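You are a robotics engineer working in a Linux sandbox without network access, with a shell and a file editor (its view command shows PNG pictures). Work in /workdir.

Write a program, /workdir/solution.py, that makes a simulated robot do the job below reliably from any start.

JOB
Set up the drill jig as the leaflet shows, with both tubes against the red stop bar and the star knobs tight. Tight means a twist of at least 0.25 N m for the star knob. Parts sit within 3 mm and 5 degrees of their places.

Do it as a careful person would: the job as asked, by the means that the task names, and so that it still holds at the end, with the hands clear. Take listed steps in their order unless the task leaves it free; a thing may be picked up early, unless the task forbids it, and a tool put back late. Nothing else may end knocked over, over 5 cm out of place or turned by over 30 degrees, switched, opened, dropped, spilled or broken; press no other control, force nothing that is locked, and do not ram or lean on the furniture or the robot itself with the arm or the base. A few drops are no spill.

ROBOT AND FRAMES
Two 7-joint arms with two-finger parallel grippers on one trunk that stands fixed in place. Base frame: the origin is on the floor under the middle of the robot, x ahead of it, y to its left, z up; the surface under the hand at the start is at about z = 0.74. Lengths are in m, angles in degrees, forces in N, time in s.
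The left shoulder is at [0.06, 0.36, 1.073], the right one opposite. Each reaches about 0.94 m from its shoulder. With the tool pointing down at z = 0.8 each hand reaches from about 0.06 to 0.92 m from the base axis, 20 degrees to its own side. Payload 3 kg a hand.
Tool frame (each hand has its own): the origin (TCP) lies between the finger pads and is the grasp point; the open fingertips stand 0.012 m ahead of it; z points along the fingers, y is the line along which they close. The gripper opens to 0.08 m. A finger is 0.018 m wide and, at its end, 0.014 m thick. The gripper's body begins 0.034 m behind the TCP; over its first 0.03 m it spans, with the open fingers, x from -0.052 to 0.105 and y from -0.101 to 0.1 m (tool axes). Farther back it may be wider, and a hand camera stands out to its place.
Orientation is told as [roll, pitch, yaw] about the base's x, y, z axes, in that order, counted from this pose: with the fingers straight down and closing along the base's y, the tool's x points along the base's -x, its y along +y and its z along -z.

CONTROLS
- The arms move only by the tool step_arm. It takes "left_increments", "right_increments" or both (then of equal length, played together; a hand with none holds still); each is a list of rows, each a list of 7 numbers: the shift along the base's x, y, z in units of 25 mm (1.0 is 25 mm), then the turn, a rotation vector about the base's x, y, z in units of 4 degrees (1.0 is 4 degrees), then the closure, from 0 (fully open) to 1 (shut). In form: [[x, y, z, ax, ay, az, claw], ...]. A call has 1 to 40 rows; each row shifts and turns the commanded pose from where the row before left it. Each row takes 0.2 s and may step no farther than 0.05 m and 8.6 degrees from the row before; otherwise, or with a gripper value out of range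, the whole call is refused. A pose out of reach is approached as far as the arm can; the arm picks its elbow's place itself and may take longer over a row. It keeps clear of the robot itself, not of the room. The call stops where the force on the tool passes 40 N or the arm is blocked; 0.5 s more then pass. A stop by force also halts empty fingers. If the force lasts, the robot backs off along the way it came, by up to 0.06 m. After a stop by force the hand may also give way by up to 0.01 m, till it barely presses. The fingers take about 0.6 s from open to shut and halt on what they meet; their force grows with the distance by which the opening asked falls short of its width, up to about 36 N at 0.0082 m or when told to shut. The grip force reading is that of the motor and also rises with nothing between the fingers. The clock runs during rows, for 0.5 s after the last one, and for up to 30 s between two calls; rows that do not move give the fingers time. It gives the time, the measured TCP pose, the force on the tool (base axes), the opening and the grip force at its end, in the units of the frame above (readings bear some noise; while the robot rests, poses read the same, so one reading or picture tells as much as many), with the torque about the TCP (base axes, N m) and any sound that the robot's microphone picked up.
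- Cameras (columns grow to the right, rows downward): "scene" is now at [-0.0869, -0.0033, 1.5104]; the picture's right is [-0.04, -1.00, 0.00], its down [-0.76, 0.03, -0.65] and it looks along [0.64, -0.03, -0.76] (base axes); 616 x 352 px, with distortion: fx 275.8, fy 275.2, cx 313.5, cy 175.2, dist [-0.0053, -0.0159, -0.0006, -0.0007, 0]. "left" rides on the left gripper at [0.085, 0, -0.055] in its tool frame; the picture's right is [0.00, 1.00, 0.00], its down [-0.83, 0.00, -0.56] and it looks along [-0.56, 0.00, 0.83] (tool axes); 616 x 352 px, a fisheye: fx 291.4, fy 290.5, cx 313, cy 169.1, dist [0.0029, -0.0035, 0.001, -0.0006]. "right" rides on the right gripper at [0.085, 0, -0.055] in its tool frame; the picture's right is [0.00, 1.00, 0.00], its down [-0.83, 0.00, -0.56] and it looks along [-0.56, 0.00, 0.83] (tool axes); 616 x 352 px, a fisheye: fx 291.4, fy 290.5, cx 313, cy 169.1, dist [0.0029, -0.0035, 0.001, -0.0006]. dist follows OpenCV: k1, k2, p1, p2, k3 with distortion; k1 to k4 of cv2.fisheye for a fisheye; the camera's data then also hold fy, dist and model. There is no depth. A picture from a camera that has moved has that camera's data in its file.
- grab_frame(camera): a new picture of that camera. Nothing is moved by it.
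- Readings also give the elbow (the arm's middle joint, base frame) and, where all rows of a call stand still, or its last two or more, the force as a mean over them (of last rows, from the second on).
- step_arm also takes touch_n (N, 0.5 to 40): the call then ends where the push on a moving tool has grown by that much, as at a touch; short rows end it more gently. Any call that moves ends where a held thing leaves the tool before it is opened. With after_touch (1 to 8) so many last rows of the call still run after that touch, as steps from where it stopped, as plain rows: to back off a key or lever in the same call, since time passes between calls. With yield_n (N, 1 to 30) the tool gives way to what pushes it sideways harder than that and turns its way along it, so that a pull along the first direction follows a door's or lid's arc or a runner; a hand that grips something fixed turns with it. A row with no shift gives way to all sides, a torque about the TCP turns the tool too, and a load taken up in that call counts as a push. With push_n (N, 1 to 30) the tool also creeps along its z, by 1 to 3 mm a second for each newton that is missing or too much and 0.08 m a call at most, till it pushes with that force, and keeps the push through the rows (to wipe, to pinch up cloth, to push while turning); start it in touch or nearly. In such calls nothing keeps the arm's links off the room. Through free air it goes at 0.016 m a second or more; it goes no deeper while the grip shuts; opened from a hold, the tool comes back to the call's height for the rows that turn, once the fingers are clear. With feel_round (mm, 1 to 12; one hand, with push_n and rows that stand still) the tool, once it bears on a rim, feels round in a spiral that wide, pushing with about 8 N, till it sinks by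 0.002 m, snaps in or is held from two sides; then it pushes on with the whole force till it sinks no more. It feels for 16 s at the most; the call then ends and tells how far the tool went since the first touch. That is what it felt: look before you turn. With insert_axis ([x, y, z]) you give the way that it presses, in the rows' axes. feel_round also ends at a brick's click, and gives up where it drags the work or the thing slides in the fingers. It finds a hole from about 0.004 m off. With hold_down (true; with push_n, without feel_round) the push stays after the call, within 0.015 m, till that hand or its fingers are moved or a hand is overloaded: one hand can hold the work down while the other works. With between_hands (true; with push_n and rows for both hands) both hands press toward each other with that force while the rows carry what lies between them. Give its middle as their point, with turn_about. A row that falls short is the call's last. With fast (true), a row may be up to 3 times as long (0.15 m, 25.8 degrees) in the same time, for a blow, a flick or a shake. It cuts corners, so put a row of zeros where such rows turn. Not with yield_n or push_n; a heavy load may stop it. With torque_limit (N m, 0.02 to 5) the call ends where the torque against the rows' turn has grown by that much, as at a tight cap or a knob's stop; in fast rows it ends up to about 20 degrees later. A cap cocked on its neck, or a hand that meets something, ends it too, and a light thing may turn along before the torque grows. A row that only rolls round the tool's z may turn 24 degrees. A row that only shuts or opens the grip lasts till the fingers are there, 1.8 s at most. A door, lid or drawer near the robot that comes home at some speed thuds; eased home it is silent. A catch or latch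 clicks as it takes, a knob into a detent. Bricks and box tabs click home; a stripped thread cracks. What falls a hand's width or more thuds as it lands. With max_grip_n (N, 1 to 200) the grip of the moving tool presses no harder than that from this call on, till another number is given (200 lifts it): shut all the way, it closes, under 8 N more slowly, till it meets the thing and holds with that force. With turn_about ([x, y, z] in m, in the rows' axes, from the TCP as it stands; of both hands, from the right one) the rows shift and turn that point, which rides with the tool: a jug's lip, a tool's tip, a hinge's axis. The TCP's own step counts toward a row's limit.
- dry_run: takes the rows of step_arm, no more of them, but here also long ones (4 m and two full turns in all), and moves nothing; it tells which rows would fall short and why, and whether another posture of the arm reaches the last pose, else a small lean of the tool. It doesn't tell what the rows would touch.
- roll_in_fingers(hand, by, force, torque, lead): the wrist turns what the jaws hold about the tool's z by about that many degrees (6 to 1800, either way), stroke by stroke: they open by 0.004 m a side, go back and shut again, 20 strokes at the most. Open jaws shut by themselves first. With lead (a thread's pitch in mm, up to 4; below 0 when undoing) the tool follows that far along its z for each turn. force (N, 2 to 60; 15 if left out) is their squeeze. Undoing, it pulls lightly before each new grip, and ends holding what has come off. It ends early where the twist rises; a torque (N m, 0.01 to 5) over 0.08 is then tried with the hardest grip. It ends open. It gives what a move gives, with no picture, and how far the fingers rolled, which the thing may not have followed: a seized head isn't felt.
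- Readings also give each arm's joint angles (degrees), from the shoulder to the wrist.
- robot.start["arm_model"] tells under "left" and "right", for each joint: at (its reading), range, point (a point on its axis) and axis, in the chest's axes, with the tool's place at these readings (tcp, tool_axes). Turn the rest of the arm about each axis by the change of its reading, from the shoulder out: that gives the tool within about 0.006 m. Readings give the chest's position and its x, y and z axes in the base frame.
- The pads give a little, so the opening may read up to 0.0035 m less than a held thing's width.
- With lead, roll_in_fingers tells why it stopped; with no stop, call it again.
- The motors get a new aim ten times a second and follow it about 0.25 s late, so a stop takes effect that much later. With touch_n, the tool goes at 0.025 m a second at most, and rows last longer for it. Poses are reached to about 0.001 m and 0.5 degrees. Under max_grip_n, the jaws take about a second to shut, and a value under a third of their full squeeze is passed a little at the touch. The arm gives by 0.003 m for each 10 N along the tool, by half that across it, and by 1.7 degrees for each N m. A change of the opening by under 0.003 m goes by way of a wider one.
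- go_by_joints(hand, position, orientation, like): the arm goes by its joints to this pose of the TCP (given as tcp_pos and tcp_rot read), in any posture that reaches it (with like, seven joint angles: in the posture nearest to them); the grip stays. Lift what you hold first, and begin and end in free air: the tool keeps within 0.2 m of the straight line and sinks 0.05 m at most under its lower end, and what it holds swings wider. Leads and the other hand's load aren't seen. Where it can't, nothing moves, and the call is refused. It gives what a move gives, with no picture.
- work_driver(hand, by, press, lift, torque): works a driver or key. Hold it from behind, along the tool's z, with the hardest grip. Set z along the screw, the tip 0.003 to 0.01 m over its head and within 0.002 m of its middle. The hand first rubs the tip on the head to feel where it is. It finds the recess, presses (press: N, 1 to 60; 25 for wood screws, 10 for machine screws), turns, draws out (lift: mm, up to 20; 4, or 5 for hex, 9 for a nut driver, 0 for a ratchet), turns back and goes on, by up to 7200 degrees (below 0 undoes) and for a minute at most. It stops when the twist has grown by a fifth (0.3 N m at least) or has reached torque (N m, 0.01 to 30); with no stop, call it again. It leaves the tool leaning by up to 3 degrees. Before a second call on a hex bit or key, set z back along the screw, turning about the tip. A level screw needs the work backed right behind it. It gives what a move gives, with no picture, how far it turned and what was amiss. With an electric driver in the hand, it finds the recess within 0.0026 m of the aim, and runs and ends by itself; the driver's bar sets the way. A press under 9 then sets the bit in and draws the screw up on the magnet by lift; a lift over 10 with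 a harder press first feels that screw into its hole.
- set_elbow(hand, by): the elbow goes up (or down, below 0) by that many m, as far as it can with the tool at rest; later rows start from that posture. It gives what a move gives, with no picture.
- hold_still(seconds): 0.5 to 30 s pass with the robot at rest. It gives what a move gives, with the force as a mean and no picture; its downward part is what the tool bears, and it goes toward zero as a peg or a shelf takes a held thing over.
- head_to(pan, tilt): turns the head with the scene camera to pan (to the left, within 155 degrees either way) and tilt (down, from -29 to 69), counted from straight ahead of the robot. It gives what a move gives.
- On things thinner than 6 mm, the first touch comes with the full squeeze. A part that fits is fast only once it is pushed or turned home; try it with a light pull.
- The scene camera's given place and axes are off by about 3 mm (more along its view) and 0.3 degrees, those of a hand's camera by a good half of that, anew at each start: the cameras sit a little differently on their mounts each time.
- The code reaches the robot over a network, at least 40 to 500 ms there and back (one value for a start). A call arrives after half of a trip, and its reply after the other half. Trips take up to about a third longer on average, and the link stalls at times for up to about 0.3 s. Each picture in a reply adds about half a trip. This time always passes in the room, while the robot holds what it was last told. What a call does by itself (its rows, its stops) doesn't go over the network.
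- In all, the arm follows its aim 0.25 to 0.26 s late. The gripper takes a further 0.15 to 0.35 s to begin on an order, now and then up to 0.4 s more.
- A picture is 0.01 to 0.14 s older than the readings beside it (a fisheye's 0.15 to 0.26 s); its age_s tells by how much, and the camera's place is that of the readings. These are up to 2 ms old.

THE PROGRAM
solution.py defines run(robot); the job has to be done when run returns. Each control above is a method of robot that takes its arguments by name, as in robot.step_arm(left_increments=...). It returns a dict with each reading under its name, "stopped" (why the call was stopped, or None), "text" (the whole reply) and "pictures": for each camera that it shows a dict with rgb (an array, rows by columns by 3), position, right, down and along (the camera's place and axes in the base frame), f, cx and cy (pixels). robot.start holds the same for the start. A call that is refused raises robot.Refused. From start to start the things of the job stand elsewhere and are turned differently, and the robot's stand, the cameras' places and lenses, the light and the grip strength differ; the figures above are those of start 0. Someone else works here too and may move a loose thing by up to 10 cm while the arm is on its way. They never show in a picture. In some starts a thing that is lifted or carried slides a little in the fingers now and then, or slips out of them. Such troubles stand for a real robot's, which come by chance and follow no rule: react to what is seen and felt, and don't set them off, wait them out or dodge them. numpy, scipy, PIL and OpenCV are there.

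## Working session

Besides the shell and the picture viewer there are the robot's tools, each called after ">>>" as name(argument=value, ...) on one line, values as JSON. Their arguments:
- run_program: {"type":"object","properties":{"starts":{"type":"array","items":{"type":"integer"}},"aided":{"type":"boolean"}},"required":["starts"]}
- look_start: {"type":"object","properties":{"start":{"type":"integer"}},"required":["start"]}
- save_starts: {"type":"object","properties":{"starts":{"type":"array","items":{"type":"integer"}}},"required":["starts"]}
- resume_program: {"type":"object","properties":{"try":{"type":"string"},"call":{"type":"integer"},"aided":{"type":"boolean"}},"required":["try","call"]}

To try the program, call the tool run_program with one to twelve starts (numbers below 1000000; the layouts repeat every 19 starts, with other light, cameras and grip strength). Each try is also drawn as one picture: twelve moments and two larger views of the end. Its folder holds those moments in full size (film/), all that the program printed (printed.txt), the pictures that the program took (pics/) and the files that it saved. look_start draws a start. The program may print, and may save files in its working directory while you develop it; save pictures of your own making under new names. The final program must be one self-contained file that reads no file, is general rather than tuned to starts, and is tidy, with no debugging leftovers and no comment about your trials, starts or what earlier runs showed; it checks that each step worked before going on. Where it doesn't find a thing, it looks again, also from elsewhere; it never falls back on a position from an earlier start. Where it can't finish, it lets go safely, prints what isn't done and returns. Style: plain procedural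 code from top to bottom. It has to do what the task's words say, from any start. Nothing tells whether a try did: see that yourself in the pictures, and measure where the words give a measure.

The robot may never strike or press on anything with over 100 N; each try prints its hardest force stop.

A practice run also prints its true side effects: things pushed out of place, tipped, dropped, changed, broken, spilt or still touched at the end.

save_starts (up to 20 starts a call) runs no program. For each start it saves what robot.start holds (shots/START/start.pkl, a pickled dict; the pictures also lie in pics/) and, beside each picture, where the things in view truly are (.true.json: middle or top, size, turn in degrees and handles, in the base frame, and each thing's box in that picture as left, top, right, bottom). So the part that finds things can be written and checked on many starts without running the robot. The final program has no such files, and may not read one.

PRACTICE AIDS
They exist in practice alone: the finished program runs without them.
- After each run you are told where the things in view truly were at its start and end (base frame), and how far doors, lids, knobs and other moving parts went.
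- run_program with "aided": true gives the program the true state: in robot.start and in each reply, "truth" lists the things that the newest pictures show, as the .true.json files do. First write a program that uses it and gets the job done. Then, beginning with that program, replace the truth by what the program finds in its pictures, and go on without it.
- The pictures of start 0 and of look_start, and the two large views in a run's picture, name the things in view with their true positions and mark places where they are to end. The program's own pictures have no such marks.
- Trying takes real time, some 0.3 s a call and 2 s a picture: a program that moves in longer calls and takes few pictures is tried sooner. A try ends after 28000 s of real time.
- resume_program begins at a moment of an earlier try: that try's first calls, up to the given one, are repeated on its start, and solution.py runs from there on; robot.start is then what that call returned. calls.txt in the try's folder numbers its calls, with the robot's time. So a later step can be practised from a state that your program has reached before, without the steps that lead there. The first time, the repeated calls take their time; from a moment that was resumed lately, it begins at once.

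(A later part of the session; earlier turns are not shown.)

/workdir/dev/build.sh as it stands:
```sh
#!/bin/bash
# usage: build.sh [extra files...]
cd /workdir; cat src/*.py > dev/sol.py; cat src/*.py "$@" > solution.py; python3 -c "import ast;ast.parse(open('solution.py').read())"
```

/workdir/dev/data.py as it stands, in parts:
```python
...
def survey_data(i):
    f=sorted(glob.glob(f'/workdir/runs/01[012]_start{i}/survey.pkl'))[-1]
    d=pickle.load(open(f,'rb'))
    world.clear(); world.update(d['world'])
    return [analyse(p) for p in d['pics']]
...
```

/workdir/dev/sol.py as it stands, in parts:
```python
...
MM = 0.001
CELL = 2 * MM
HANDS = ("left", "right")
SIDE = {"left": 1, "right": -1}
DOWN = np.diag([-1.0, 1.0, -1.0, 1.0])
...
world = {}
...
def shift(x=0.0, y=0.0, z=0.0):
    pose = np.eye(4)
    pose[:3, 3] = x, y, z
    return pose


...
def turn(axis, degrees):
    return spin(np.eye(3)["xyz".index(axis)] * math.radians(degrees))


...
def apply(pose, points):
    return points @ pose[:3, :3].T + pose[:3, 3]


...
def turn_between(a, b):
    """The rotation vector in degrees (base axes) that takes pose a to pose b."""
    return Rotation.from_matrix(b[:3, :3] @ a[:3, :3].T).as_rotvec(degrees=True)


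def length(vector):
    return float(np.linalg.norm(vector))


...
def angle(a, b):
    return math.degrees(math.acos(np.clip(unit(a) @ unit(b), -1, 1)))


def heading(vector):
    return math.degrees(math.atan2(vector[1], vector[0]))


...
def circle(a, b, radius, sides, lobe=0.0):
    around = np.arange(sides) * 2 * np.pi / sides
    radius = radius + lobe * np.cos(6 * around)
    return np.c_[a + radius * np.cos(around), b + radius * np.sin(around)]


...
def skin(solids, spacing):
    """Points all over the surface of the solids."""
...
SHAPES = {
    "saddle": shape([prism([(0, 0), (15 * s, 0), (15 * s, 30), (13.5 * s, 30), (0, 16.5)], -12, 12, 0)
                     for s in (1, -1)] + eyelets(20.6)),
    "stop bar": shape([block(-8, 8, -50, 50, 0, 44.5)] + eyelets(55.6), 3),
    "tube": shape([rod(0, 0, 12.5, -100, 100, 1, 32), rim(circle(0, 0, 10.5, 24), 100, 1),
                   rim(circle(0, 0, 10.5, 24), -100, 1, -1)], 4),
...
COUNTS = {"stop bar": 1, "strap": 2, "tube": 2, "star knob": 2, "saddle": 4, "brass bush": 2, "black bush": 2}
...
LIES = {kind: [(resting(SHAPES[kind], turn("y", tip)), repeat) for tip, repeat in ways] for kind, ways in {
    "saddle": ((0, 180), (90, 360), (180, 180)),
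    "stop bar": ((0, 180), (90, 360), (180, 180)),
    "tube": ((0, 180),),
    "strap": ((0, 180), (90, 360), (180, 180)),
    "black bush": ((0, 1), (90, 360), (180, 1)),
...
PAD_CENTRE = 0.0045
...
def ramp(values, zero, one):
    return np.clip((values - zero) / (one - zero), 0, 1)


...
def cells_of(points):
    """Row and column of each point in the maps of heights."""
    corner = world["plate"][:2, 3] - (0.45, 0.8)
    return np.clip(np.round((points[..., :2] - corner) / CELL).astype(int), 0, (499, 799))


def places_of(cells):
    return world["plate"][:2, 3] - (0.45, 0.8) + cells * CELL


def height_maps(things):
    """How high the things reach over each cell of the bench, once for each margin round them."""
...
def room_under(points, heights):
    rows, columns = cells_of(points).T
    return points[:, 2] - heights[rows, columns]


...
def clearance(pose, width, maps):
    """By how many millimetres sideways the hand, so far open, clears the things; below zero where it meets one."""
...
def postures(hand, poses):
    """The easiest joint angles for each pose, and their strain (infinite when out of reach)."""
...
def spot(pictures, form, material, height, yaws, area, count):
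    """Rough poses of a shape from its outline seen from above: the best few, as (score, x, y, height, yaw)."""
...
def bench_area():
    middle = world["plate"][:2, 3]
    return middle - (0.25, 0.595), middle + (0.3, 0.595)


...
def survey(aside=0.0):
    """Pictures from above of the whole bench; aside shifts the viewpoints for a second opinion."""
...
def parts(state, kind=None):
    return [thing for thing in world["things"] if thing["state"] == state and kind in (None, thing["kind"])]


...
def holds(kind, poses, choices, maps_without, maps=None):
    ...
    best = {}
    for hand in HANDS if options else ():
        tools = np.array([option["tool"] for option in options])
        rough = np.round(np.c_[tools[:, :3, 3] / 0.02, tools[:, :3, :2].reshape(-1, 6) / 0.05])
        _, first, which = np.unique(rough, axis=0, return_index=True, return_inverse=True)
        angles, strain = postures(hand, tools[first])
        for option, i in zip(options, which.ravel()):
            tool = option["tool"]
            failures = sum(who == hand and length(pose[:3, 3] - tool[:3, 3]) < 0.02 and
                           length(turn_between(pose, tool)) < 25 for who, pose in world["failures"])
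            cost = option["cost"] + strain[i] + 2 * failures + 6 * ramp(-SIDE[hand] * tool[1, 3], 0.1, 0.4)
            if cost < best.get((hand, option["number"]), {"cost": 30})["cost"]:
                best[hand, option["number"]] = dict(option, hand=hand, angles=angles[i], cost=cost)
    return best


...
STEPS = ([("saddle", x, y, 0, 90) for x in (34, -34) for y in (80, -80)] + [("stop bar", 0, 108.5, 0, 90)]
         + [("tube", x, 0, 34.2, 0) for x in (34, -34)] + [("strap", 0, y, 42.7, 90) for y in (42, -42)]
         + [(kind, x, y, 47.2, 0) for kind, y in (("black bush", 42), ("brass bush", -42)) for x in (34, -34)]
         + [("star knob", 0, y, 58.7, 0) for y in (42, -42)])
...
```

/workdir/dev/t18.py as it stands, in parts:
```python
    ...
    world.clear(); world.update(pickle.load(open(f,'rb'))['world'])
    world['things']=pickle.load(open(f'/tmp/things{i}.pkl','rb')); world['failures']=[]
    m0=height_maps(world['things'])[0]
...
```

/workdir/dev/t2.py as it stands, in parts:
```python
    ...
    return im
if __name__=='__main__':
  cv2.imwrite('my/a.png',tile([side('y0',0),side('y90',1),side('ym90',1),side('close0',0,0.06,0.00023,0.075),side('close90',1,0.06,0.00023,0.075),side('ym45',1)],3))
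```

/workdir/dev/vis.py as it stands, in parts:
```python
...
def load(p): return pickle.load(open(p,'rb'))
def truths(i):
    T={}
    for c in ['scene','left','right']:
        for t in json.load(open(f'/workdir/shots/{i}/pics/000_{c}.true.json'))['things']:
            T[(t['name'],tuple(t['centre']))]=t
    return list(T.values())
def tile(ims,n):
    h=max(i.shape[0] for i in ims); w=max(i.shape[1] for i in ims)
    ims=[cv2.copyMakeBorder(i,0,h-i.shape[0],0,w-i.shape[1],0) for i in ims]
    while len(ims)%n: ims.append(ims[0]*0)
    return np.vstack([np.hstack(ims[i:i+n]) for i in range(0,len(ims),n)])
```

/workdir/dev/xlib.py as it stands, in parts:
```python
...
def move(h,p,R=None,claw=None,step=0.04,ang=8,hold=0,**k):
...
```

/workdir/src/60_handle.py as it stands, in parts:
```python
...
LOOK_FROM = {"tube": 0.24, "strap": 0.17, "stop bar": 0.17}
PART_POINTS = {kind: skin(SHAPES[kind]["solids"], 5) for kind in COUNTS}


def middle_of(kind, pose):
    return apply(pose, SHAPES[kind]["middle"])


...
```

View /workdir/my/h1.png

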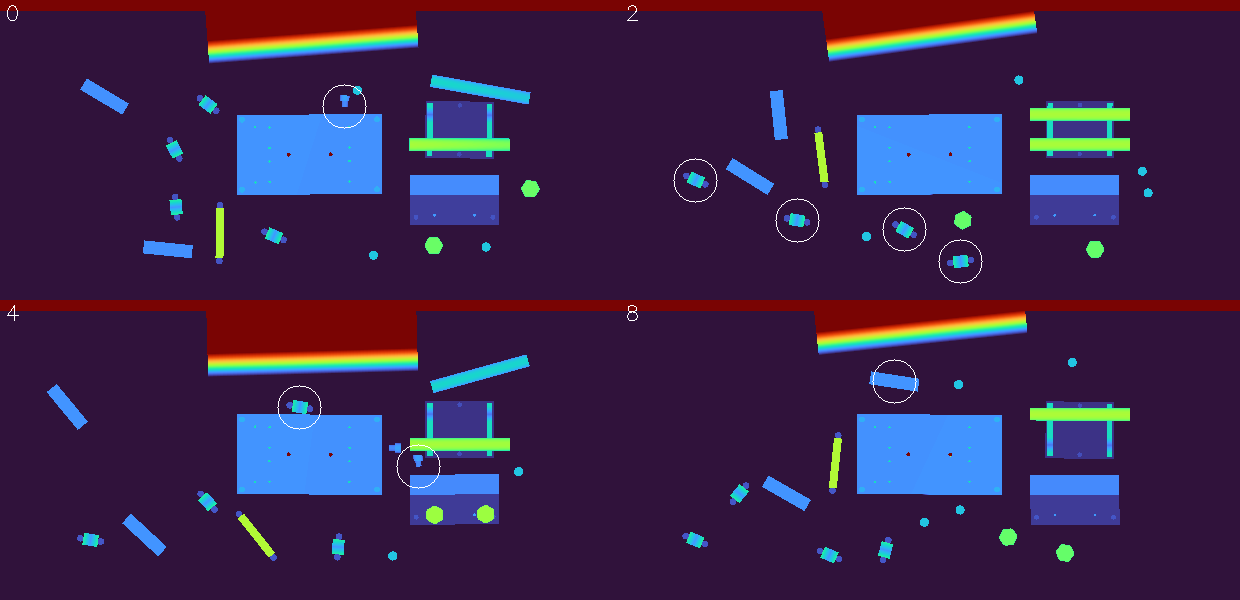

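View /workdir/my/h2.png

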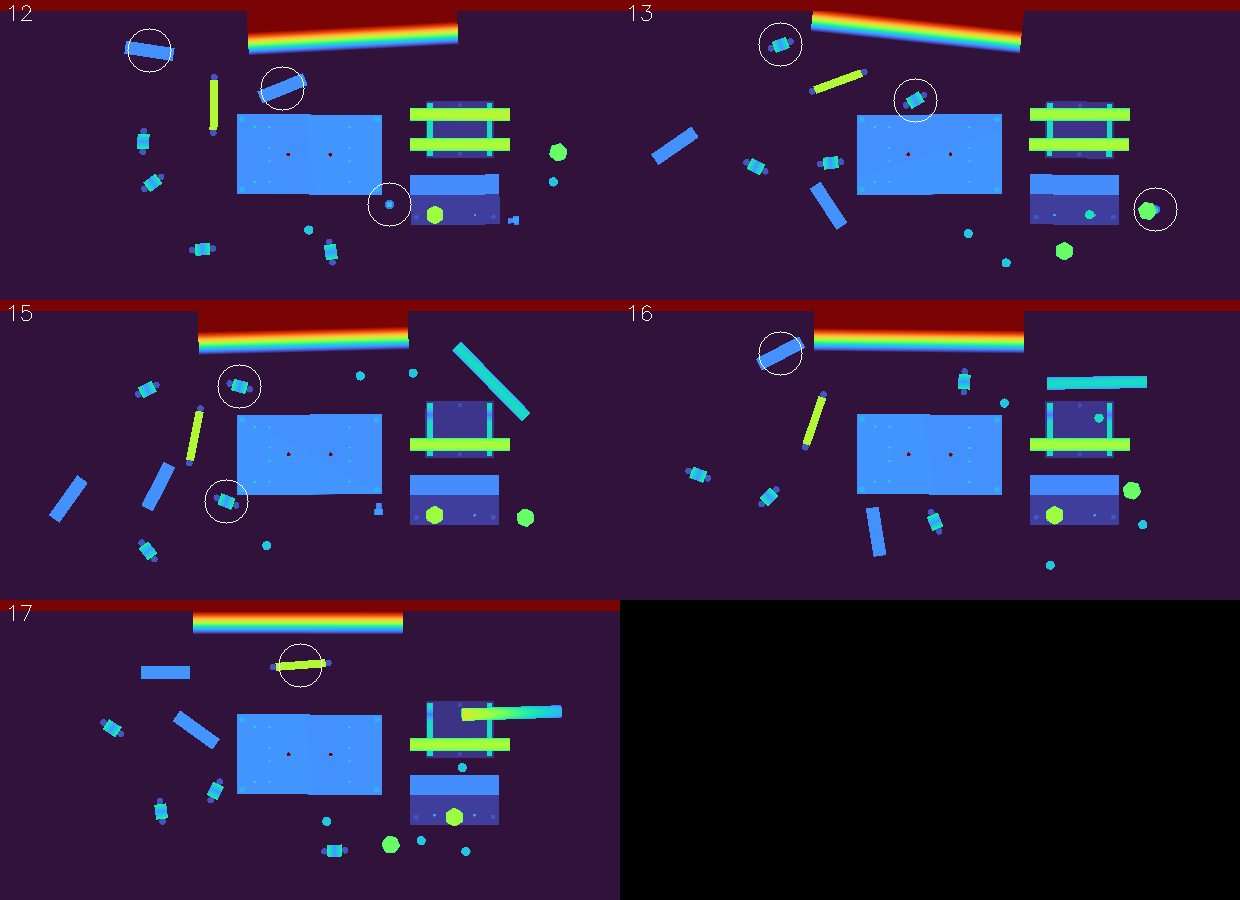

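```bash
cd /workdir; cp -r src /tmp/src_v1; cat > src/50_plan.py <<'EOF'
# ---------------------------------------------------------------------------- choosing a grasp

# Ways to grip a part, best first: the axis along which the fingers close, the part's width there,
# and where on the part the middle of the pads may go (x, y, z).
BUSH_GRIPS = (("x", 18.4, [(0, y, z) for y in (0, -4, 4) for z in (21.3, 18, 24.5, 14)]), ("z", 23, [(0, 0, 11.5)]))
GRIPS = {"saddle": (("x", 24, [(0, 0, 13), (0, 0, 16)]),
                    ("y", 30, [(0, 0, 21.5), (0, 0, 26), (4, 0, 22), (-4, 0, 22)])),
         "stop bar": (("x", 16, [(0, y, 37.5) for y in (0, -10, 10, -25, 25)] + [(0, 0, 43)]),),
         "tube": (("x", 25, [(0, y, z) for z in (0, 3) for y in (0, -20, 20, -40, 40)]),),
         "strap": (("x", 26, [(0, y, z) for z in (10.5, 13.5) for y in (0, -12, 12, -24, 24)]),),
         "black bush": BUSH_GRIPS, "brass bush": BUSH_GRIPS,
         "star knob": (("x", 35, [(0, 0, 31), (0, 0, 35), (0, 0, 27)]),)}
CLOSING = {"x": np.eye(4), "y": turn("z", 90), "z": turn("y", 90)}
TILTS = (0, -5, 5, -10, 10, -22, 22) + tuple(range(15, 360, 15))
PART_POINTS = {kind: skin(SHAPES[kind]["solids"], 5) for kind in COUNTS}
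RELEASE_GAP = 0.0035


def middle_of(kind, pose):
    return apply(pose, SHAPES[kind]["middle"])


def turned(kind, pose, degrees):
    """The part's pose after a turn about the vertical through its middle."""
    middle = middle_of(kind, pose)
    return shift(*middle) @ turn("z", degrees) @ shift(*-middle) @ pose


def grasps(kind, every):
    """Tool poses in the part's frame, each with the width held and a cost: the plain one, or every one."""
    found = []
    for rank, (axis, width, places) in enumerate(GRIPS[kind]):
        for place, tilt in itertools.product(places, TILTS):
            pose = shift(*np.multiply(place, MM)) @ CLOSING[axis] @ turn("x", tilt) @ shift(z=PAD_CENTRE)
            cost = rank + 0.3 * (place != places[0]) + math.dist(place, places[0]) / 20 + 0.7 * bool(tilt)
            found.append((pose @ turn("z", 90) @ DOWN, width * MM, cost))
    return found if every else found[:1]


def alike(kind, pose, any_turn=False):
    """The poses that the part cannot be told from; of round parts, some that suit a grasp."""
    if kind == "tube":
        level = pose @ turn("y", math.degrees(math.atan2(pose[2, 0], pose[2, 2])))
        level = level if level[2, 2] > 0.5 else pose
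        return [level @ turn("z", yaw) @ turn("y", roll) for yaw in (0, 180) for roll in (0, -15, 15, -30, 30)]
    if "bush" in kind and abs(pose[2, 2]) < 0.7:
        level = pose @ turn("z", math.degrees(math.atan2(-pose[2, 0], pose[2, 1])))
        return [level @ turn("z", yaw + roll) for yaw in (0, 180) for roll in (0, -15, 15)]
    step = 15 if "bush" in kind or any_turn else LIES[kind][0][1]
    return [pose @ turn("z", yaw) for yaw in range(0, 360, step)]


def has_room(kind, pose, maps):
    return room_under(apply(pose, PART_POINTS[kind]), maps[1]).min() > -3 * MM


def askew(kind, pose, maps):
    """The poses into which a long part is swung when the fingers close on it at a slant."""
    poses = []
    for sign in (1, -1) if kind in ("saddle", "stop bar", "strap") else ():
        for degrees in range(10, 51, 10):
            if not has_room(kind, turned(kind, pose, sign * degrees), maps):
                break
            poses += alike(kind, turned(kind, pose, sign * degrees))
    return poses


def approach_width(tool, width, maps, maps_without):
    """The opening with which to come down on a part that stands in the first maps, and the clearance."""
    best = (-1, width)
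    shut = min(8, clearance(tool, width, maps_without))
    for wider in np.minimum(0.08, width + np.array([20, 14, 9, 30, 42, 56]) * MM):
        if best[0] < shut:
            best = max(best, (min(shut, clearance(tool, wider, maps)), wider), key=lambda item: item[0])
    return best[::-1]


def holds(poses, choices, maps_without, maps=None):
    """For each hand and grasp, the cheapest way to hold a part at one of the poses.

    With maps that hold the part too, it is to be picked up there; otherwise it is to be let go there.
    """
    options = []
    for pose, (number, (grasp, width, cost)) in itertools.product(poses, enumerate(choices)):
        tool = pose @ grasp
        if tool[2, 2] > -0.25 or abs(tool[2, 1]) > 0.6:
            continue
        if maps is None:
            wider, clear = width + 2 * RELEASE_GAP, clearance(tool, width + 2 * RELEASE_GAP, maps_without)
        else:
            wider, clear = approach_width(tool, width, maps, maps_without)
        if clear >= 2:
            cost += 4 * ramp(clear, 8, 0) ** 2 + angle(tool[:3, 2], (0, 0, -1)) / 40 + 20 * ramp(wider - width, 0.02, 1)
            options.append({"number": number, "tool": tool, "part": pose, "grasp": grasp, "width": width,
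                            "opening": wider, "cost": cost})
    best = {}
    for hand in HANDS if options else ():
        tools = np.array([option["tool"] for option in options])
        rough = np.round(np.c_[tools[:, :3, 3] / 0.02, tools[:, :3, :2].reshape(-1, 6) / 0.05])
        _, first, which = np.unique(rough, axis=0, return_index=True, return_inverse=True)
        angles, strain = postures(hand, tools[first])
        strain += [trouble(hand, tool) for tool in tools[first]]
        for option, i in zip(options, which.ravel()):
            cost = option["cost"] + strain[i]
            if cost < best.get((hand, option["number"]), {"cost": 30})["cost"]:
                best[hand, option["number"]] = dict(option, hand=hand, angles=angles[i], cost=cost)
    return best


def trouble(hand, tool):
    """The cost of reaching across to the other arm's side, and of having failed at such a pose before."""
    cost = 25 * ramp(-SIDE[hand] * tool[1, 3], 0.1, 0.4) ** 2
    for who, pose in world["failures"]:
        if who == hand and length(pose[:3, 3] - tool[:3, 3]) < 0.03:
            cost += 1 + 3 * (length(turn_between(pose, tool)) < 25)
    return cost


def pair_up(picks, puts, extra=0.0):
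    """The cheapest way to pick and put with one hand and one grasp, as (cost, pick, put)."""
    pairs = [(picks[key]["cost"] + puts[key]["cost"] + extra, picks[key], puts[key]) for key in picks if key in puts]
    return min(pairs, key=lambda pair: pair[0], default=(np.inf, None, None))


def free_spots(kind, maps):
    """A place on the bare bench for each hand, in easy reach and far from other things."""
    room = cv2.distanceTransform((maps[0] < world["table"] + MM).astype(np.uint8), cv2.DIST_L2, 5) * CELL
    places = places_of(np.dstack(np.indices(room.shape)))
    room = np.minimum(room, np.minimum(places - bench_area()[0], bench_area()[1] - places).min(-1))
    spots = {}
    for hand in HANDS:
        far = np.linalg.norm(places - (0.52, 0.2 * SIDE[hand]), axis=-1)
        merit = np.minimum(room, SHAPES[kind]["radius"] + 0.06) - 0.2 * far - (room < SHAPES[kind]["radius"] + 0.01)
        spots[hand] = shift(*places[np.unravel_index(merit.argmax(), merit.shape)], world["table"])
    return spots


def resting_holds(kind, choices, maps):
    """For each way that the part can lie: the holds with which it can be set down so at a free spot."""
    spots = free_spots(kind, maps).values()
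    return [holds([pose for spot in spots for yaw in range(0, repeat, 45)
                   for pose in alike(kind, spot @ turn("z", yaw) @ rest)[::2 if "bush" in kind and repeat == 1 else 1]
                   if abs(pose[2, 0]) < 0.1 or "bush" not in kind and kind != "tube"], choices, maps)
            for rest, repeat in LIES[kind]]


def without(*things):
    return [other for other in world["things"] if not any(other is thing for thing in things)]


def ways_to_move(thing, goal, every, detours):
    """Moves for a loose part, as (cost, thing, pick, put, whether that is its goal).

    On a detour the part is set down at a free spot, perhaps another way up, to be gripped afresh.
    """
    kind, maps = thing["kind"], height_maps(without(thing))
    choices = grasps(kind, every)
    picks = holds(alike(kind, thing["pose"]), choices, maps, world["maps"])
    puts = holds(alike(kind, goal, kind == "star knob"), choices, maps)
    if kind == "star knob":
        puts = {key: put for key, put in puts.items() if put["tool"][2, 2] < -0.99999}
    found = [pair_up(picks, puts) + (True,)]
    if detours:
        slanting = holds(askew(kind, thing["pose"], maps), choices, maps, world["maps"])
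        stops = resting_holds(kind, choices, maps)
        onward = [pair_up(stop, puts)[0] for stop in stops]
        onward = [min([direct] + [pair_up(stop, other, 4 + rest)[0] for other, rest in zip(stops, onward)])
                  for stop, direct in zip(stops, onward)]
        for stop, rest in zip(stops, onward):
            found += [pair_up(picks, stop, 4 + rest) + (False,), pair_up(slanting, stop, 6 + rest) + (False,)]
    return [(cost, thing, pick, put, last) for cost, pick, put, last in found if pick]


def ways_to_clear(thing):
    """Moves that take a loose neighbour of the part to a free spot, the nearest neighbour first."""
    found = []
    for other in parts("loose"):
        kind, choices = other["kind"], grasps(other["kind"], True)
        gap = length(other["pose"][:2, 3] - thing["pose"][:2, 3]) - SHAPES[kind]["radius"]
        if other is not thing and gap < 0.11:
            maps = height_maps(without(other))
            picks = holds(alike(kind, other["pose"]) + askew(kind, other["pose"], maps), choices, maps, world["maps"])
            for stop in resting_holds(kind, choices, world["maps"]) if picks else ():
                cost, pick, put = pair_up(picks, stop, 200 * gap)
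                found += [(cost, other, pick, put, False)] if pick else []
    return found


def plan(kind, goal):
    """The next move toward getting a part of this kind to the goal, or None."""
    world["maps"] = height_maps(world["things"])
    found = []
    for every, detours, good in ((False, False, 3), (True, False, 9), (True, True, np.inf)):
        for thing in parts("loose", kind):
            if not any(move[0] < min(good, 1.5 + 2 * every) for move in found):
                found += ways_to_move(thing, goal, every, detours)
        if any(move[0] < good for move in found):
            break
    if not found:
        found = [move for thing in parts("loose", kind) for move in ways_to_clear(thing)]
    return min((move for move in found if np.isfinite(move[0])), key=lambda move: move[0], default=None)


EOF
python3 - <<'EOF'
s=open('/workdir/src/60_handle.py').read()
s=s.replace('''PART_POINTS = {kind: skin(SHAPES[kind]["solids"], 5) for kind in COUNTS}


def middle_of(kind, pose):
    return apply(pose, SHAPES[kind]["middle"])
''','')
open('/workdir/src/60_handle.py','w').write(s)
EOF
cat > dev/t17.py <<'EOF'
from data import *
import time,sys
def seat(x,y,z,yaw): return world["plate"]@shift(x*MM,y*MM,z*MM)@turn("z",yaw)
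def load_layout(i):
    f=sorted(glob.glob(f'/workdir/runs/01[012]_start{i}/survey.pkl'))[-1]
    world.clear(); world.update(pickle.load(open(f,'rb'))['world'])
    world['things']=pickle.load(open(f'/tmp/things{i}.pkl','rb')); world['failures']=[]
def simulate(tag,before=None):
    line=f'{tag}:'; stuck=[]; t0=time.time()
    for kind,*s in STEPS:
        if before: before(kind)
        for _ in range(6):
            t=time.time(); r=plan(kind,seat(*s))
            if r is None:
                line+=f' {kind}:NONE'; stuck.append((kind,height_maps(world['things'])[0],[th['pose'][:3,3] for th in parts('loose',kind)]))
                if parts('loose',kind): parts('loose',kind)[0].update(pose=seat(*s),state='fitted')
                break
            cost,thing,pick,put,final=r
            tp,tq=angle(pick['tool'][:3,2],(0,0,-1)),angle(put['tool'][:3,2],(0,0,-1))
            if cost>3 or not final:
                line+=f" {thing['kind'][:3]}{pick['hand'][0].upper()}{cost:.0f}/t{tp:.0f},{tq:.0f}/w{pick['width']*1000:.0f},{pick['opening']*1000:.0f}"+('' if final else '>')+(f'[{time.time()-t:.0f}s]' if time.time()-t>5 else '')
            thing['pose']=put['part']
            if final: thing['state']='fitted'; break
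        else: line+=' LOOP'
    print(line,f'({time.time()-t0:.0f}s)',flush=True)
    return stuck
def stuck_image(tag,m0,marks):
    im=cv2.applyColorMap(np.clip((m0-world['table'])*3000,0,255).astype(np.uint8),cv2.COLORMAP_TURBO)
    for p in marks:
        r,c=cells_of(p); cv2.circle(im,(int(c),int(r)),22,(255,255,255),1)
    im=np.ascontiguousarray(im[80:380,90:710][::-1,::-1]); cv2.putText(im,str(tag),(5,20),0,0.6,(255,255,255)); return im
if __name__=='__main__':
    for i in map(int,sys.argv[1:]):
        load_layout(i); simulate(i)
EOF
dev/build.sh dev/trace.py; cd dev; export OMP_NUM_THREADS=1; (python3 t17.py 0 1 2 3 4 5 6 7 8 9 > /tmp/a.txt 2>&1 & python3 t17.py 10 11 12 13 14 15 16 17 18 > /tmp/b.txt 2>&1; wait); cat /tmp/a.txt /tmp/b.txt
```

```text
0: braR5/t0,0/w18,38>[8s] blaR10/t15,75/w18,38 (14s)
1: blaR4/t15,15/w18,38 (6s)
2: sadL4/t0,0/w30,50 blaR3/t22,22/w18,38 braR6/t45,45/w18,38 (17s)
3: sadL5/t5,5/w24,44 staR4/t0,0/w35,55 staR9/t30,30/w35,55> (6s)
4: sadL3/t0,0/w30,50 braR5/t30,60/w18,38 staR15/t0,0/w35,55>[6s] brass bush:NONE (14s)
5: (1s)
6: blaR14/t15,15/w18,32> blaR8/t15,75/w18,38 (9s)
7: (1s)
8: sadL5/t10,10/w24,44 tube:NONE strL7/t0,0/w26,80> staR3/t0,0/w35,55 (4s)
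9: (1s)
10: strL4/t22,22/w26,46 (1s)
11: (2s)
12: strR6/t0,0/w26,56> strL9/t5,5/w26,80> blaR5/t45,45/w18,38 brass bush:NONE (14s)
13: sadL3/t0,0/w30,50 sadL4/t0,0/w30,50 strL5/t30,30/w26,46 staR-2/t0,0/w35,55>[7s] black bush:NONE (15s)
14: braL6/t15,75/w18,38 (4s)
15: braL5/t45,45/w18,38 (3s)
16: strL7/t45,45/w26,46 (1s)
17: stoL9/t30,30/w16,58> (4s)
18: (1s)
```

```bash
cd /workdir; sed -i 's/(21.3, 18, 24.5, 14)\]/(21.3, 18, 24.5, 14, 9.5)]/' src/50_plan.py; dev/build.sh dev/trace.py; cd dev; export OMP_NUM_THREADS=1; cat > t18.py <<'EOF'
from t17 import *
ims=[]
for i in map(int,sys.argv[2:]):
    load_layout(i)
    for kind,m0,marks in simulate(i):
        im=stuck_image(f'{i} {kind}',m0,marks); ims.append(im)
        if marks:
            r,c=cells_of(marks[0]); crop=m0[r-37:r+38,c-37:c+38][::-1,::-1]
            ims[-1]=np.hstack([im,cv2.resize(cv2.applyColorMap(np.clip((crop-world['table'])*6000,0,255).astype(np.uint8),cv2.COLORMAP_TURBO),None,fx=4,fy=4,interpolation=0)])
if ims: cv2.imwrite(f'/workdir/my/{sys.argv[1]}.png',vis.tile(ims,1))
EOF
python3 t18.py h1 4 12 13; python3 - <<'EOF'
import vis
for i in (4,12,13):
    for t in vis.truths(i):
        if 'bush' in t['name'] or 'knob' in t['name']: print(i,t['name'],t['centre'],t['tilt'],t['yaw'],t['foot_top_z'])
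EOF
```

```text
4: sadL3/t0,0/w30,50 braR5/t30,60/w18,38 staR15/t0,0/w35,55>[6s] brass bush:NONE (15s)
12: strR6/t0,0/w26,56> strL9/t5,5/w26,80> blaR5/t45,45/w18,38 brass bush:NONE (15s)
13: sadL3/t0,0/w30,50 sadL4/t0,0/w30,50 strL5/t30,30/w26,46 staR-2/t0,0/w35,55>[8s] black bush:NONE (16s)
4 drill bush [0.585, -0.418, 0.751] 0 -122.0 [0.74, 0.763]
4 drill bush [0.418, -0.166, 0.751] 0 -128.0 [0.74, 0.763]
4 drill bush [0.632, -0.171, 0.749] 90 179.0 [0.736, 0.761]
4 drill bush [0.607, -0.217, 0.749] 90 -90.0 [0.736, 0.761]
4 star knob [0.499, -0.25, 0.763] 0 -90.0 [0.745, 0.782]
4 star knob [0.5, -0.352, 0.763] 0 -91.0 [0.745, 0.782]
12 drill bush [0.515, -0.486, 0.751] 0 -172.0 [0.74, 0.763]
12 drill bush [0.438, -0.407, 0.749] 90 -176.0 [0.736, 0.761]
12 drill bush [0.419, 0.002, 0.751] 0 -76.0 [0.74, 0.763]
12 drill bush [0.47, -0.159, 0.751] 180 -108.0 [0.74, 0.763]
12 star knob [0.449, -0.25, 0.763] 0 -90.0 [0.745, 0.782]
12 star knob [0.574, -0.496, 0.758] 0 -105.0 [0.74, 0.777]
13 drill bush [0.403, -0.053, 0.751] 0 -28.0 [0.74, 0.763]
13 drill bush [0.452, 0.2, 0.751] 0 -101.0 [0.74, 0.763]
13 drill bush [0.5, -0.219, 0.756] 0 37.0 [0.745, 0.768]
13 drill bush [0.463, 0.023, 0.751] 0 -141.0 [0.74, 0.763]
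13 star knob [0.427, -0.169, 0.758] 0 28.0 [0.74, 0.777]
13 star knob [0.507, -0.335, 0.758] 0 -12.0 [0.74, 0.777]
```

View /workdir/my/h1.png

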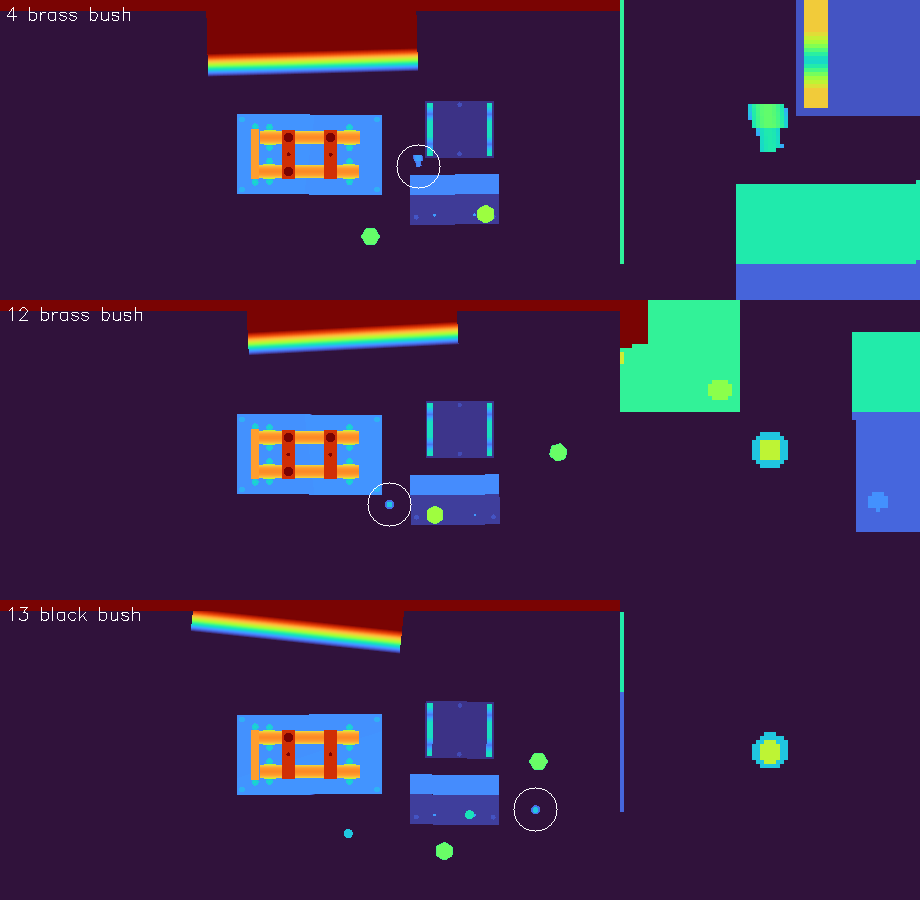

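```bash
cd /workdir; python3 - <<'EOF'
s=open('src/50_plan.py').read()
s=s.replace('''BUSH_GRIPS = (("x", 18.4, [(0, y, z) for y in (0, -4, 4) for z in (21.3, 18, 24.5, 14, 9.5)]), ("z", 23, [(0, 0, 11.5)]))''',
'''BUSH_GRIPS = (("x", 18.4, [(0, y, z) for y in (0, -4, 4) for z in (21.3, 18, 24.5, 14)]),
              ("x", 11.6, [(0, y, -0.5) for y in (0, -4, 4)] + [(0, 0, 2)]), ("z", 23, [(0, 0, 11.5)]))''')
s=s.replace('''    """Tool poses in the part's frame, each with the width held and a cost: the plain one, or every one."""
    found = []
''','''    """Tool poses in the part's frame, each with a name, the width held and a cost: the plain one, or every one."""
    found = []
''')
s=s.replace('''            found.append((pose @ turn("z", 90) @ DOWN, width * MM, cost))''','''            found.append(((rank, place, tilt), pose @ turn("z", 90) @ DOWN, width * MM, cost))''')
s=s.replace('''    for pose, (number, (grasp, width, cost)) in itertools.product(poses, enumerate(choices)):''','''    for pose, (name, grasp, width, cost) in itertools.product(poses, choices):''')
s=s.replace('''{"number": number, "tool"''','''{"name": name, "tool"''')
s=s.replace('''(hand, option["number"])''','''(hand, *option["name"])''').replace('''best[hand, option["number"]]''','''best[(hand, *option["name"])]''')
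s=s.replace('''def without(*things):''','''def with_slack(stop):
    """More holds for laying a part on its side: it drops flat when it is let go somewhat tilted."""
    more = {}
    for slack in (30, -30, 15, -15, 0):
        for (*name, tilt), hold in stop.items():
            more[(*name, (tilt + slack) % 360)] = dict(hold, cost=hold["cost"] + abs(slack) / 10)
    return more


def without(*things):''')
s=s.replace('''        onward = [min([direct] + [pair_up(stop, other, 4 + rest)[0] for other, rest in zip(stops, onward)])
                  for stop, direct in zip(stops, onward)]
        for stop, rest in zip(stops, onward):
            found += [pair_up(picks, stop, 4 + rest) + (False,), pair_up(slanting, stop, 6 + rest) + (False,)]
''','''        drops = [with_slack(stop) if lie == 1 else stop for lie, stop in enumerate(stops)]
        for _ in range(2):
            onward = [min([direct] + [pair_up(stop, drop, 4 + rest)[0] for drop, rest in zip(drops, onward)])
                      for stop, direct in zip(stops, onward)]
        for drop, rest in zip(drops, onward):
            found += [pair_up(picks, drop, 4 + rest) + (False,), pair_up(slanting, drop, 6 + rest) + (False,)]
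''')
s=s.replace('''TILTS = (0, -5, 5, -10, 10, -22, 22) + tuple(range(15, 360, 15))''','''TILTS = sorted({*range(0, 360, 15), 5, 10, 22, 338, 350, 355})''')
open('src/50_plan.py','w').write(s)
EOF
dev/build.sh dev/trace.py; cd dev; export OMP_NUM_THREADS=1; (python3 t17.py 0 4 6 > /tmp/a.txt 2>&1 & python3 t17.py 12 13 > /tmp/b.txt 2>&1; wait); cat /tmp/a.txt /tmp/b.txt
python3 - <<'EOF'
from t17 import *
# distributions of the loose parts relative to the plate
import collections
D=collections.defaultdict(list)
for i in range(19):
    load_layout(i); P=world['plate']
    for th in world['things']:
        D[th['kind']].append(np.r_[(middle_of(th['kind'],th['pose'])-P[:3,3])[:2],heading(th['pose'][:3,0])])
for k,v in D.items():
    v=np.array(v); print(k,len(v),np.round(v.min(0),3),np.round(v.max(0),3))
EOF
```

```text
0: braR5/t0,0/w18,38>[9s] blaR10/t15,75/w18,38[5s] (15s)
4: sadL3/t0,0/w30,50 braR5/t30,60/w18,38 braR13/t0,0/w12,32>[5s] braL6/t15,75/w18,38 (10s)
6: blaR14/t15,15/w18,32>[6s] blaR8/t15,75/w18,38 (10s)
12: strR6/t0,0/w26,56> strL9/t5,5/w26,80> blaR5/t45,45/w18,38 braR17/t30,45/w12,32>[6s] braL8/t15,75/w18,38 (15s)
13: sadL3/t0,0/w30,50 sadL4/t0,0/w30,50 strL5/t30,30/w26,46 staR-2/t0,0/w35,55>[7s] blaR18/t30,45/w12,32>[7s] blaR6/t15,75/w18,38 (18s)
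plate 19 [-0.    -0.    -0.193] [0.    0.    0.193]
leaflet 19 [ 0.232 -0.098 -6.235] [0.33  0.081 7.796]
small rack 19 [-0.091 -0.291 -0.15 ] [-0.089 -0.29   0.208]
tube rack 19 [ 0.049 -0.301 -0.495] [ 0.051 -0.3    0.305]
stop bar 19 [-0.162  0.006  4.232] [  0.179   0.332 170.277]
strap 38 [-0.197  0.05  -0.268] [  0.207   0.509 176.508]
tube 37 [-0.102 -0.427 -0.23 ] [  0.205  -0.247 176.539]
star knob 38 [-0.222 -0.498 -5.031] [ 4.0000e-03 -6.7000e-02  5.3295e+01]
saddle 76 [-0.215 -0.07  -9.148] [  0.219   0.481 172.024]
brass bush 38 [  -0.221   -0.445 -179.868] [1.6000e-01 1.9000e-02 7.2911e+01]
black bush 38 [ -0.217  -0.488 -90.791] [1.84000e-01 1.29000e-01 1.79967e+02]
```

```bash
cd /workdir/dev; cat > t19.py <<'EOF'
from t17 import *
def fits(kind,pose,things):
    m=height_maps(things)
    pts=apply(pose,PART_POINTS[kind]); r,c=cells_of(pts).T
    return (m[1][r,c]<world['table']+0.001).all()
def random_layout(seed):
    rng=np.random.default_rng(seed); load_layout(int(rng.integers(19)))
    P=world['plate'][:3,3]; T=parts('fixed')
    lf=parts('fixed','leaflet')[0]; lf['pose']=shift(P[0]+rng.uniform(.14,.24),P[1]+rng.uniform(-.1,.1),world['table'])@turn('z',rng.uniform(-8,8))
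    T+= [t for t in parts('loose','tube')]
    if len(parts('loose','tube'))<2: T.append(dict(kind='tube',state='loose',pose=shift(P[0]+0.02,P[1]-0.3,0.77)))
    for kind,n in COUNTS.items():
        if kind=='tube': continue
        for _ in range(n):
            while True:
                left=kind in('saddle','strap','stop bar')
                x=rng.uniform(-.22,.22); y=rng.uniform(-0.07,.5) if left else rng.uniform(-.5,.13)
                if kind=='star knob': x=rng.uniform(-.22,.1)
                lie=0
                if 'bush' in kind: lie=rng.choice(3,p=[.8,.15,.05])
                pose=shift(P[0]+x,P[1]+y,world['table'])@turn('z',rng.uniform(0,360))@LIES[kind][lie][0]
                if np.hypot(pose[0,3]-.06,abs(pose[1,3])-.36)<0.86 and pose[0,3]>0.26 and fits(kind,pose,T): break
            T.append(dict(kind=kind,state='loose',pose=pose))
    world['things']=T
if __name__=='__main__':
    ims=[]
    for seed in range(int(sys.argv[2]),int(sys.argv[3])):
        random_layout(seed)
        for kind,m0,marks in simulate(seed): ims.append(stuck_image(f'{seed} {kind} {world["plate"][0,3]:.2f}',m0,marks))
    pickle.dump(ims,open(f'/tmp/{sys.argv[1]}.pkl','wb'))
EOF
export OMP_NUM_THREADS=1; (timeout 550 python3 t19.py a 0 25 > /tmp/a.txt 2>&1 & timeout 550 python3 t19.py b 25 50 > /tmp/b.txt 2>&1; wait); cat /tmp/a.txt /tmp/b.txt | grep -E "NONE|LOOP|Error" | cut -c1-250; cat /tmp/a.txt /tmp/b.txt | wc -l; python3 -c "
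import pickle,vis,cv2
ims=pickle.load(open('/tmp/a.pkl','rb'))+pickle.load(open('/tmp/b.pkl','rb')); print(len(ims)); cv2.imwrite('/workdir/my/h1.png',vis.tile([cv2.resize(i,None,fx=.75,fy=.75,interpolation=cv2.INTER_AREA) for i in ims[:18]],3))"
```

```text
6: strL5/t10,10/w26,46 blaR3/t0,0/w18,38 braL5/t30,60/w18,38 braR24/t0,0/w12,32>[6s] braR18/t45,30/w12,42>[7s] braR12/t0,0/w18,38>[6s] braR12/t0,0/w18,38>[6s] braR12/t0,0/w18,38>[6s] braR12/t0,0/w18,38>[6s] LOOP (41s)
10: stop bar:NONE braR11/t0,0/w18,38>[6s] braR6/t30,60/w18,38 (10s)
14: sadL4/t0,0/w30,50 sadL4/t22,22/w24,44 strap:NONE blaR3/t22,22/w18,38 (11s)
18: black bush:NONE (7s)
19: strL4/t22,22/w26,46 brass bush:NONE (8s)
21: staL17/t0,0/w35,55>[7s] black bush:NONE braR17/t30,45/w12,32>[7s] braR6/t15,75/w18,38 (22s)
22: tubR8/t15,30/w25,45 black bush:NONE (8s)
28: braL10/t0,0/w18,38>[11s] braL5/t45,45/w18,38 braL13/t15,15/w18,38>[6s] braL10/t0,0/w18,38>[6s] braL10/t0,0/w18,38>[6s] braL10/t0,0/w18,38>[6s] braL10/t0,0/w18,38>[6s] braL10/t0,0/w18,38>[6s] LOOP (49s)
35: strL8/t0,0/w26,68> strL10/t10,10/w26,46> braR9/t0,0/w18,38>[21s] braR18/t0,0/w18,38>[17s] black bush:NONE black bush:NONE braR6/t30,60/w18,38 (66s)
42: braL20/t10,10/w18,38>[7s] strap:NONE blaR3/t10,10/w18,38 (14s)
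50
9
```

View /workdir/my/h1.png

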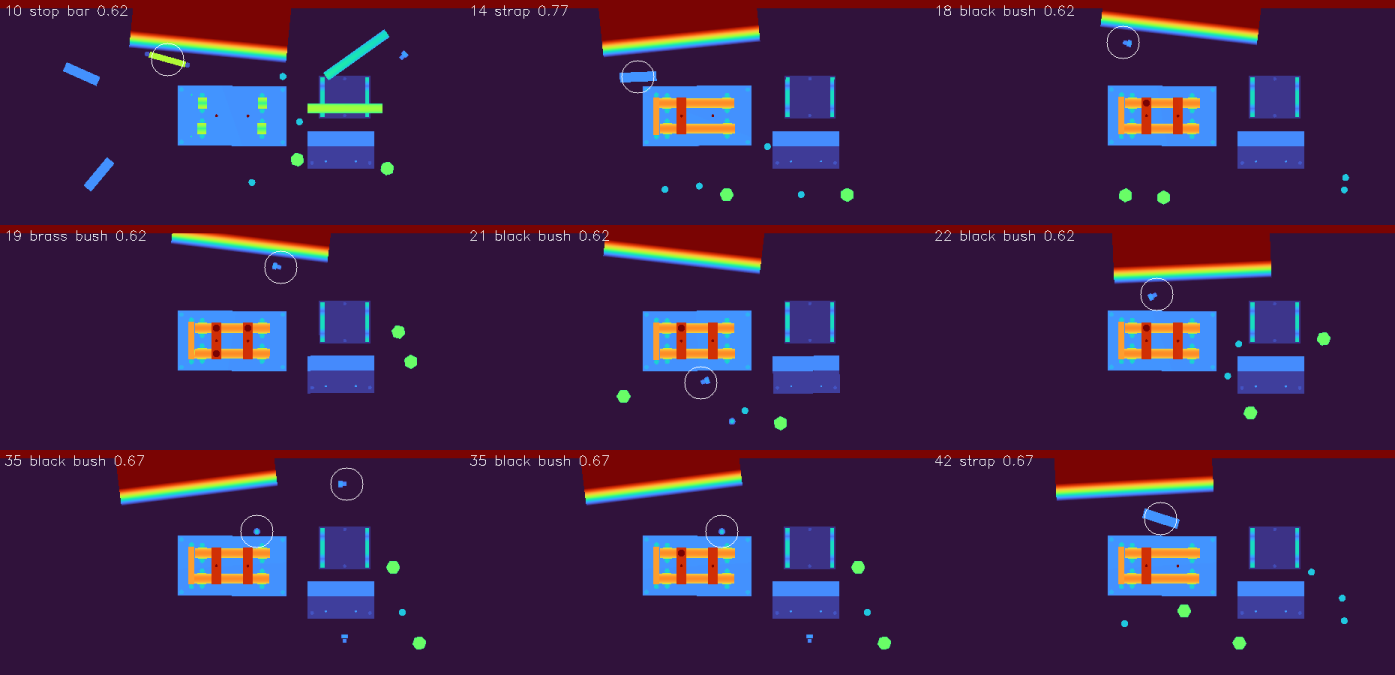

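```bash
cd /workdir/runs/016_start20; ls | grep -v -E "^(hand_|world_)" ; ls pics | tail -3; grep -n -A12 "slide_to_bar" printed.txt | head -50 | cut -c1-220
```

```text
calls.txt
film
film.png
pics
printed.txt
solution.py
503_right.png
514_right.json
514_right.png
143:  [232 381s] slide_to_bar 
144-    [235 385s] step_arm {'touch_n': 3} P[32.7, -3.7, 41.2][-15.1, 0.1, 89.9] F[-0.4, 0.2, -2.5] T[-0.04, 0.01, 0.05] op24.8 g22 STOP stopped in row 4 (right hand): touch 
145-    [236 387s] step_arm {'touch_n': 5} P[33.1, 1.9, 42.1][-15.1, 0.1, 89.8] F[-0.7, -2.3, -2.5] T[-0.06, 0.02, -0.03] op24.8 g22 STOP stopped in row 10 (right hand): touch 
146:  [236 387s] slide_to_bar  -> True cpu0.0
147-  [240 392s] refit tube fitted moved [-0.3  2.   0. ] [-0.   0.   0.3] score 0.72 P[702.4, 102.8, 790.3][0.0, -15.0, 0.1]
148-[240 392s] do_step  -> True cpu0.4
149-[240 392s] do_step (tube, -34, 0, 34.2, 0)
150-  [240 392s] plan  -> (tube:looseP[748.2, -199.5, 771.0][0.4, -0.0, 0.2], {right c0.0 w45 P[748.2, -199.5, 775.5][0.0, -0.4, 90.2]}, {right c0.0 w32 P[634.6, 100.9, 794.8][0.0, -0.0, 89.9]}, True) cpu0.1
151-  [240 392s] pick_up 
152-    [245 398s] refit tube loose moved [ 0.4 -0.2  0. ] [ 0.  -0.  -0.1] score 0.77 P[748.6, -199.7, 771.0][0.4, -0.0, 0.1]
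153-    [248 404s] step_arm {'touch_n': 5} P[81.6, -300.4, 21.5][-0.1, -0.5, 90.3] F[0.9, 0.3, -0.8] T[-0.01, -0.03, -0.03] op44.7 g0  
154-  [252 409s] pick_up  -> P[-0.4, 0.0, 4.3][-180.0, 0.0, -90.0] cpu0.1
155-  [253 409s] in hand tube moved [-0.  -0.1 -0.5] [0.  1.5 0.1] score 0.32 P[80.3, -301.0, 19.1][-0.1, -0.6, 90.2] F[-0.6, 0.7, 0.0] T[-0.05, -0.01, -0.05] op24.7 g22
156-  [253 409s]    TRUE in hand [ 0.2 -1.7  0.8] tilt 0 yaw -90.0
157-  [253 409s] carry 
158-  [255 415s] carry  -> True cpu0.0
--
161:  [256 415s] slide_to_bar 
162-    [259 420s] step_arm {'touch_n': 3} P[-34.1, -4.3, 39.9][0.1, -0.1, 90.1] F[-1.0, 0.0, -2.9] T[0.05, 0.0, -0.02] op24.7 g22 STOP stopped in row 4 (right hand): touch 
163-    [260 422s] step_arm {'touch_n': 5} P[-34.2, 0.2, 40.1][0.1, 0.0, 90.1] F[0.0, -0.5, -2.7] T[0.01, 0.01, -0.03] op24.7 g22 STOP stopped in row 8 (right hand): touch 
164:  [260 422s] slide_to_bar  -> True cpu0.0
165-  [264 426s] refit tube fitted moved [0.1 3.  0. ] [-0.   0.   0.3] score 0.69 P[634.8, 103.9, 790.3][0.0, 0.0, 0.1]
166-[264 426s] do_step  -> True cpu0.4
167-[264 426s] do_step (strap, 0, 42, 42.7, 90)
168-  [264 426s] plan  -> (strap:looseP[768.8, 298.4, 740.1][0.0, -0.0, 12.3], {left c0.0 w46 P[768.8, 298.4, 755.1][0.0, 0.0, -77.7]}, {left c0.0 w33 P[668.7, 142.9, 813.8][-0.0, -0.0, 179.9]}, True) cpu0.1
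169-  [264 426s] pick_up 
170-    [270 437s] refit strap loose moved [0.3 0.3 0. ] [-0.  -0.  -0.1] score 1.00 P[769.1, 298.8, 740.1][-0.0, -0.0, 12.2]
171-    [275 444s] step_arm {'touch_n': 5} P[100.1, 198.7, -2.1][0.2, -0.0, -77.9] F[0.1, 0.9, 0.0] T[0.01, -0.02, -0.02] op46.0 g0  
172-  [276 446s] pick_up  -> P[-0.5, 0.0, 13.9][-180.0, 0.0, -90.0] cpu0.1
173-  [277 446s] in hand strap moved [-0.1 -0.4 -1.1] [-0.  -0.6 -0.3] score 1.02 P[100.0, 198.8, -1.9][-0.2, -0.0, -77.9] F[0.1, -0.4, -0.7] T[-0.01, -0.02, -0.02] op25.9 g22
174-  [277 446s]    TRUE in hand [-1.8 -0.6  0.3] tilt 0 yaw 12.0
175-  [277 446s] carry 
176-  [279 454s] carry  -> True cpu0.0
```

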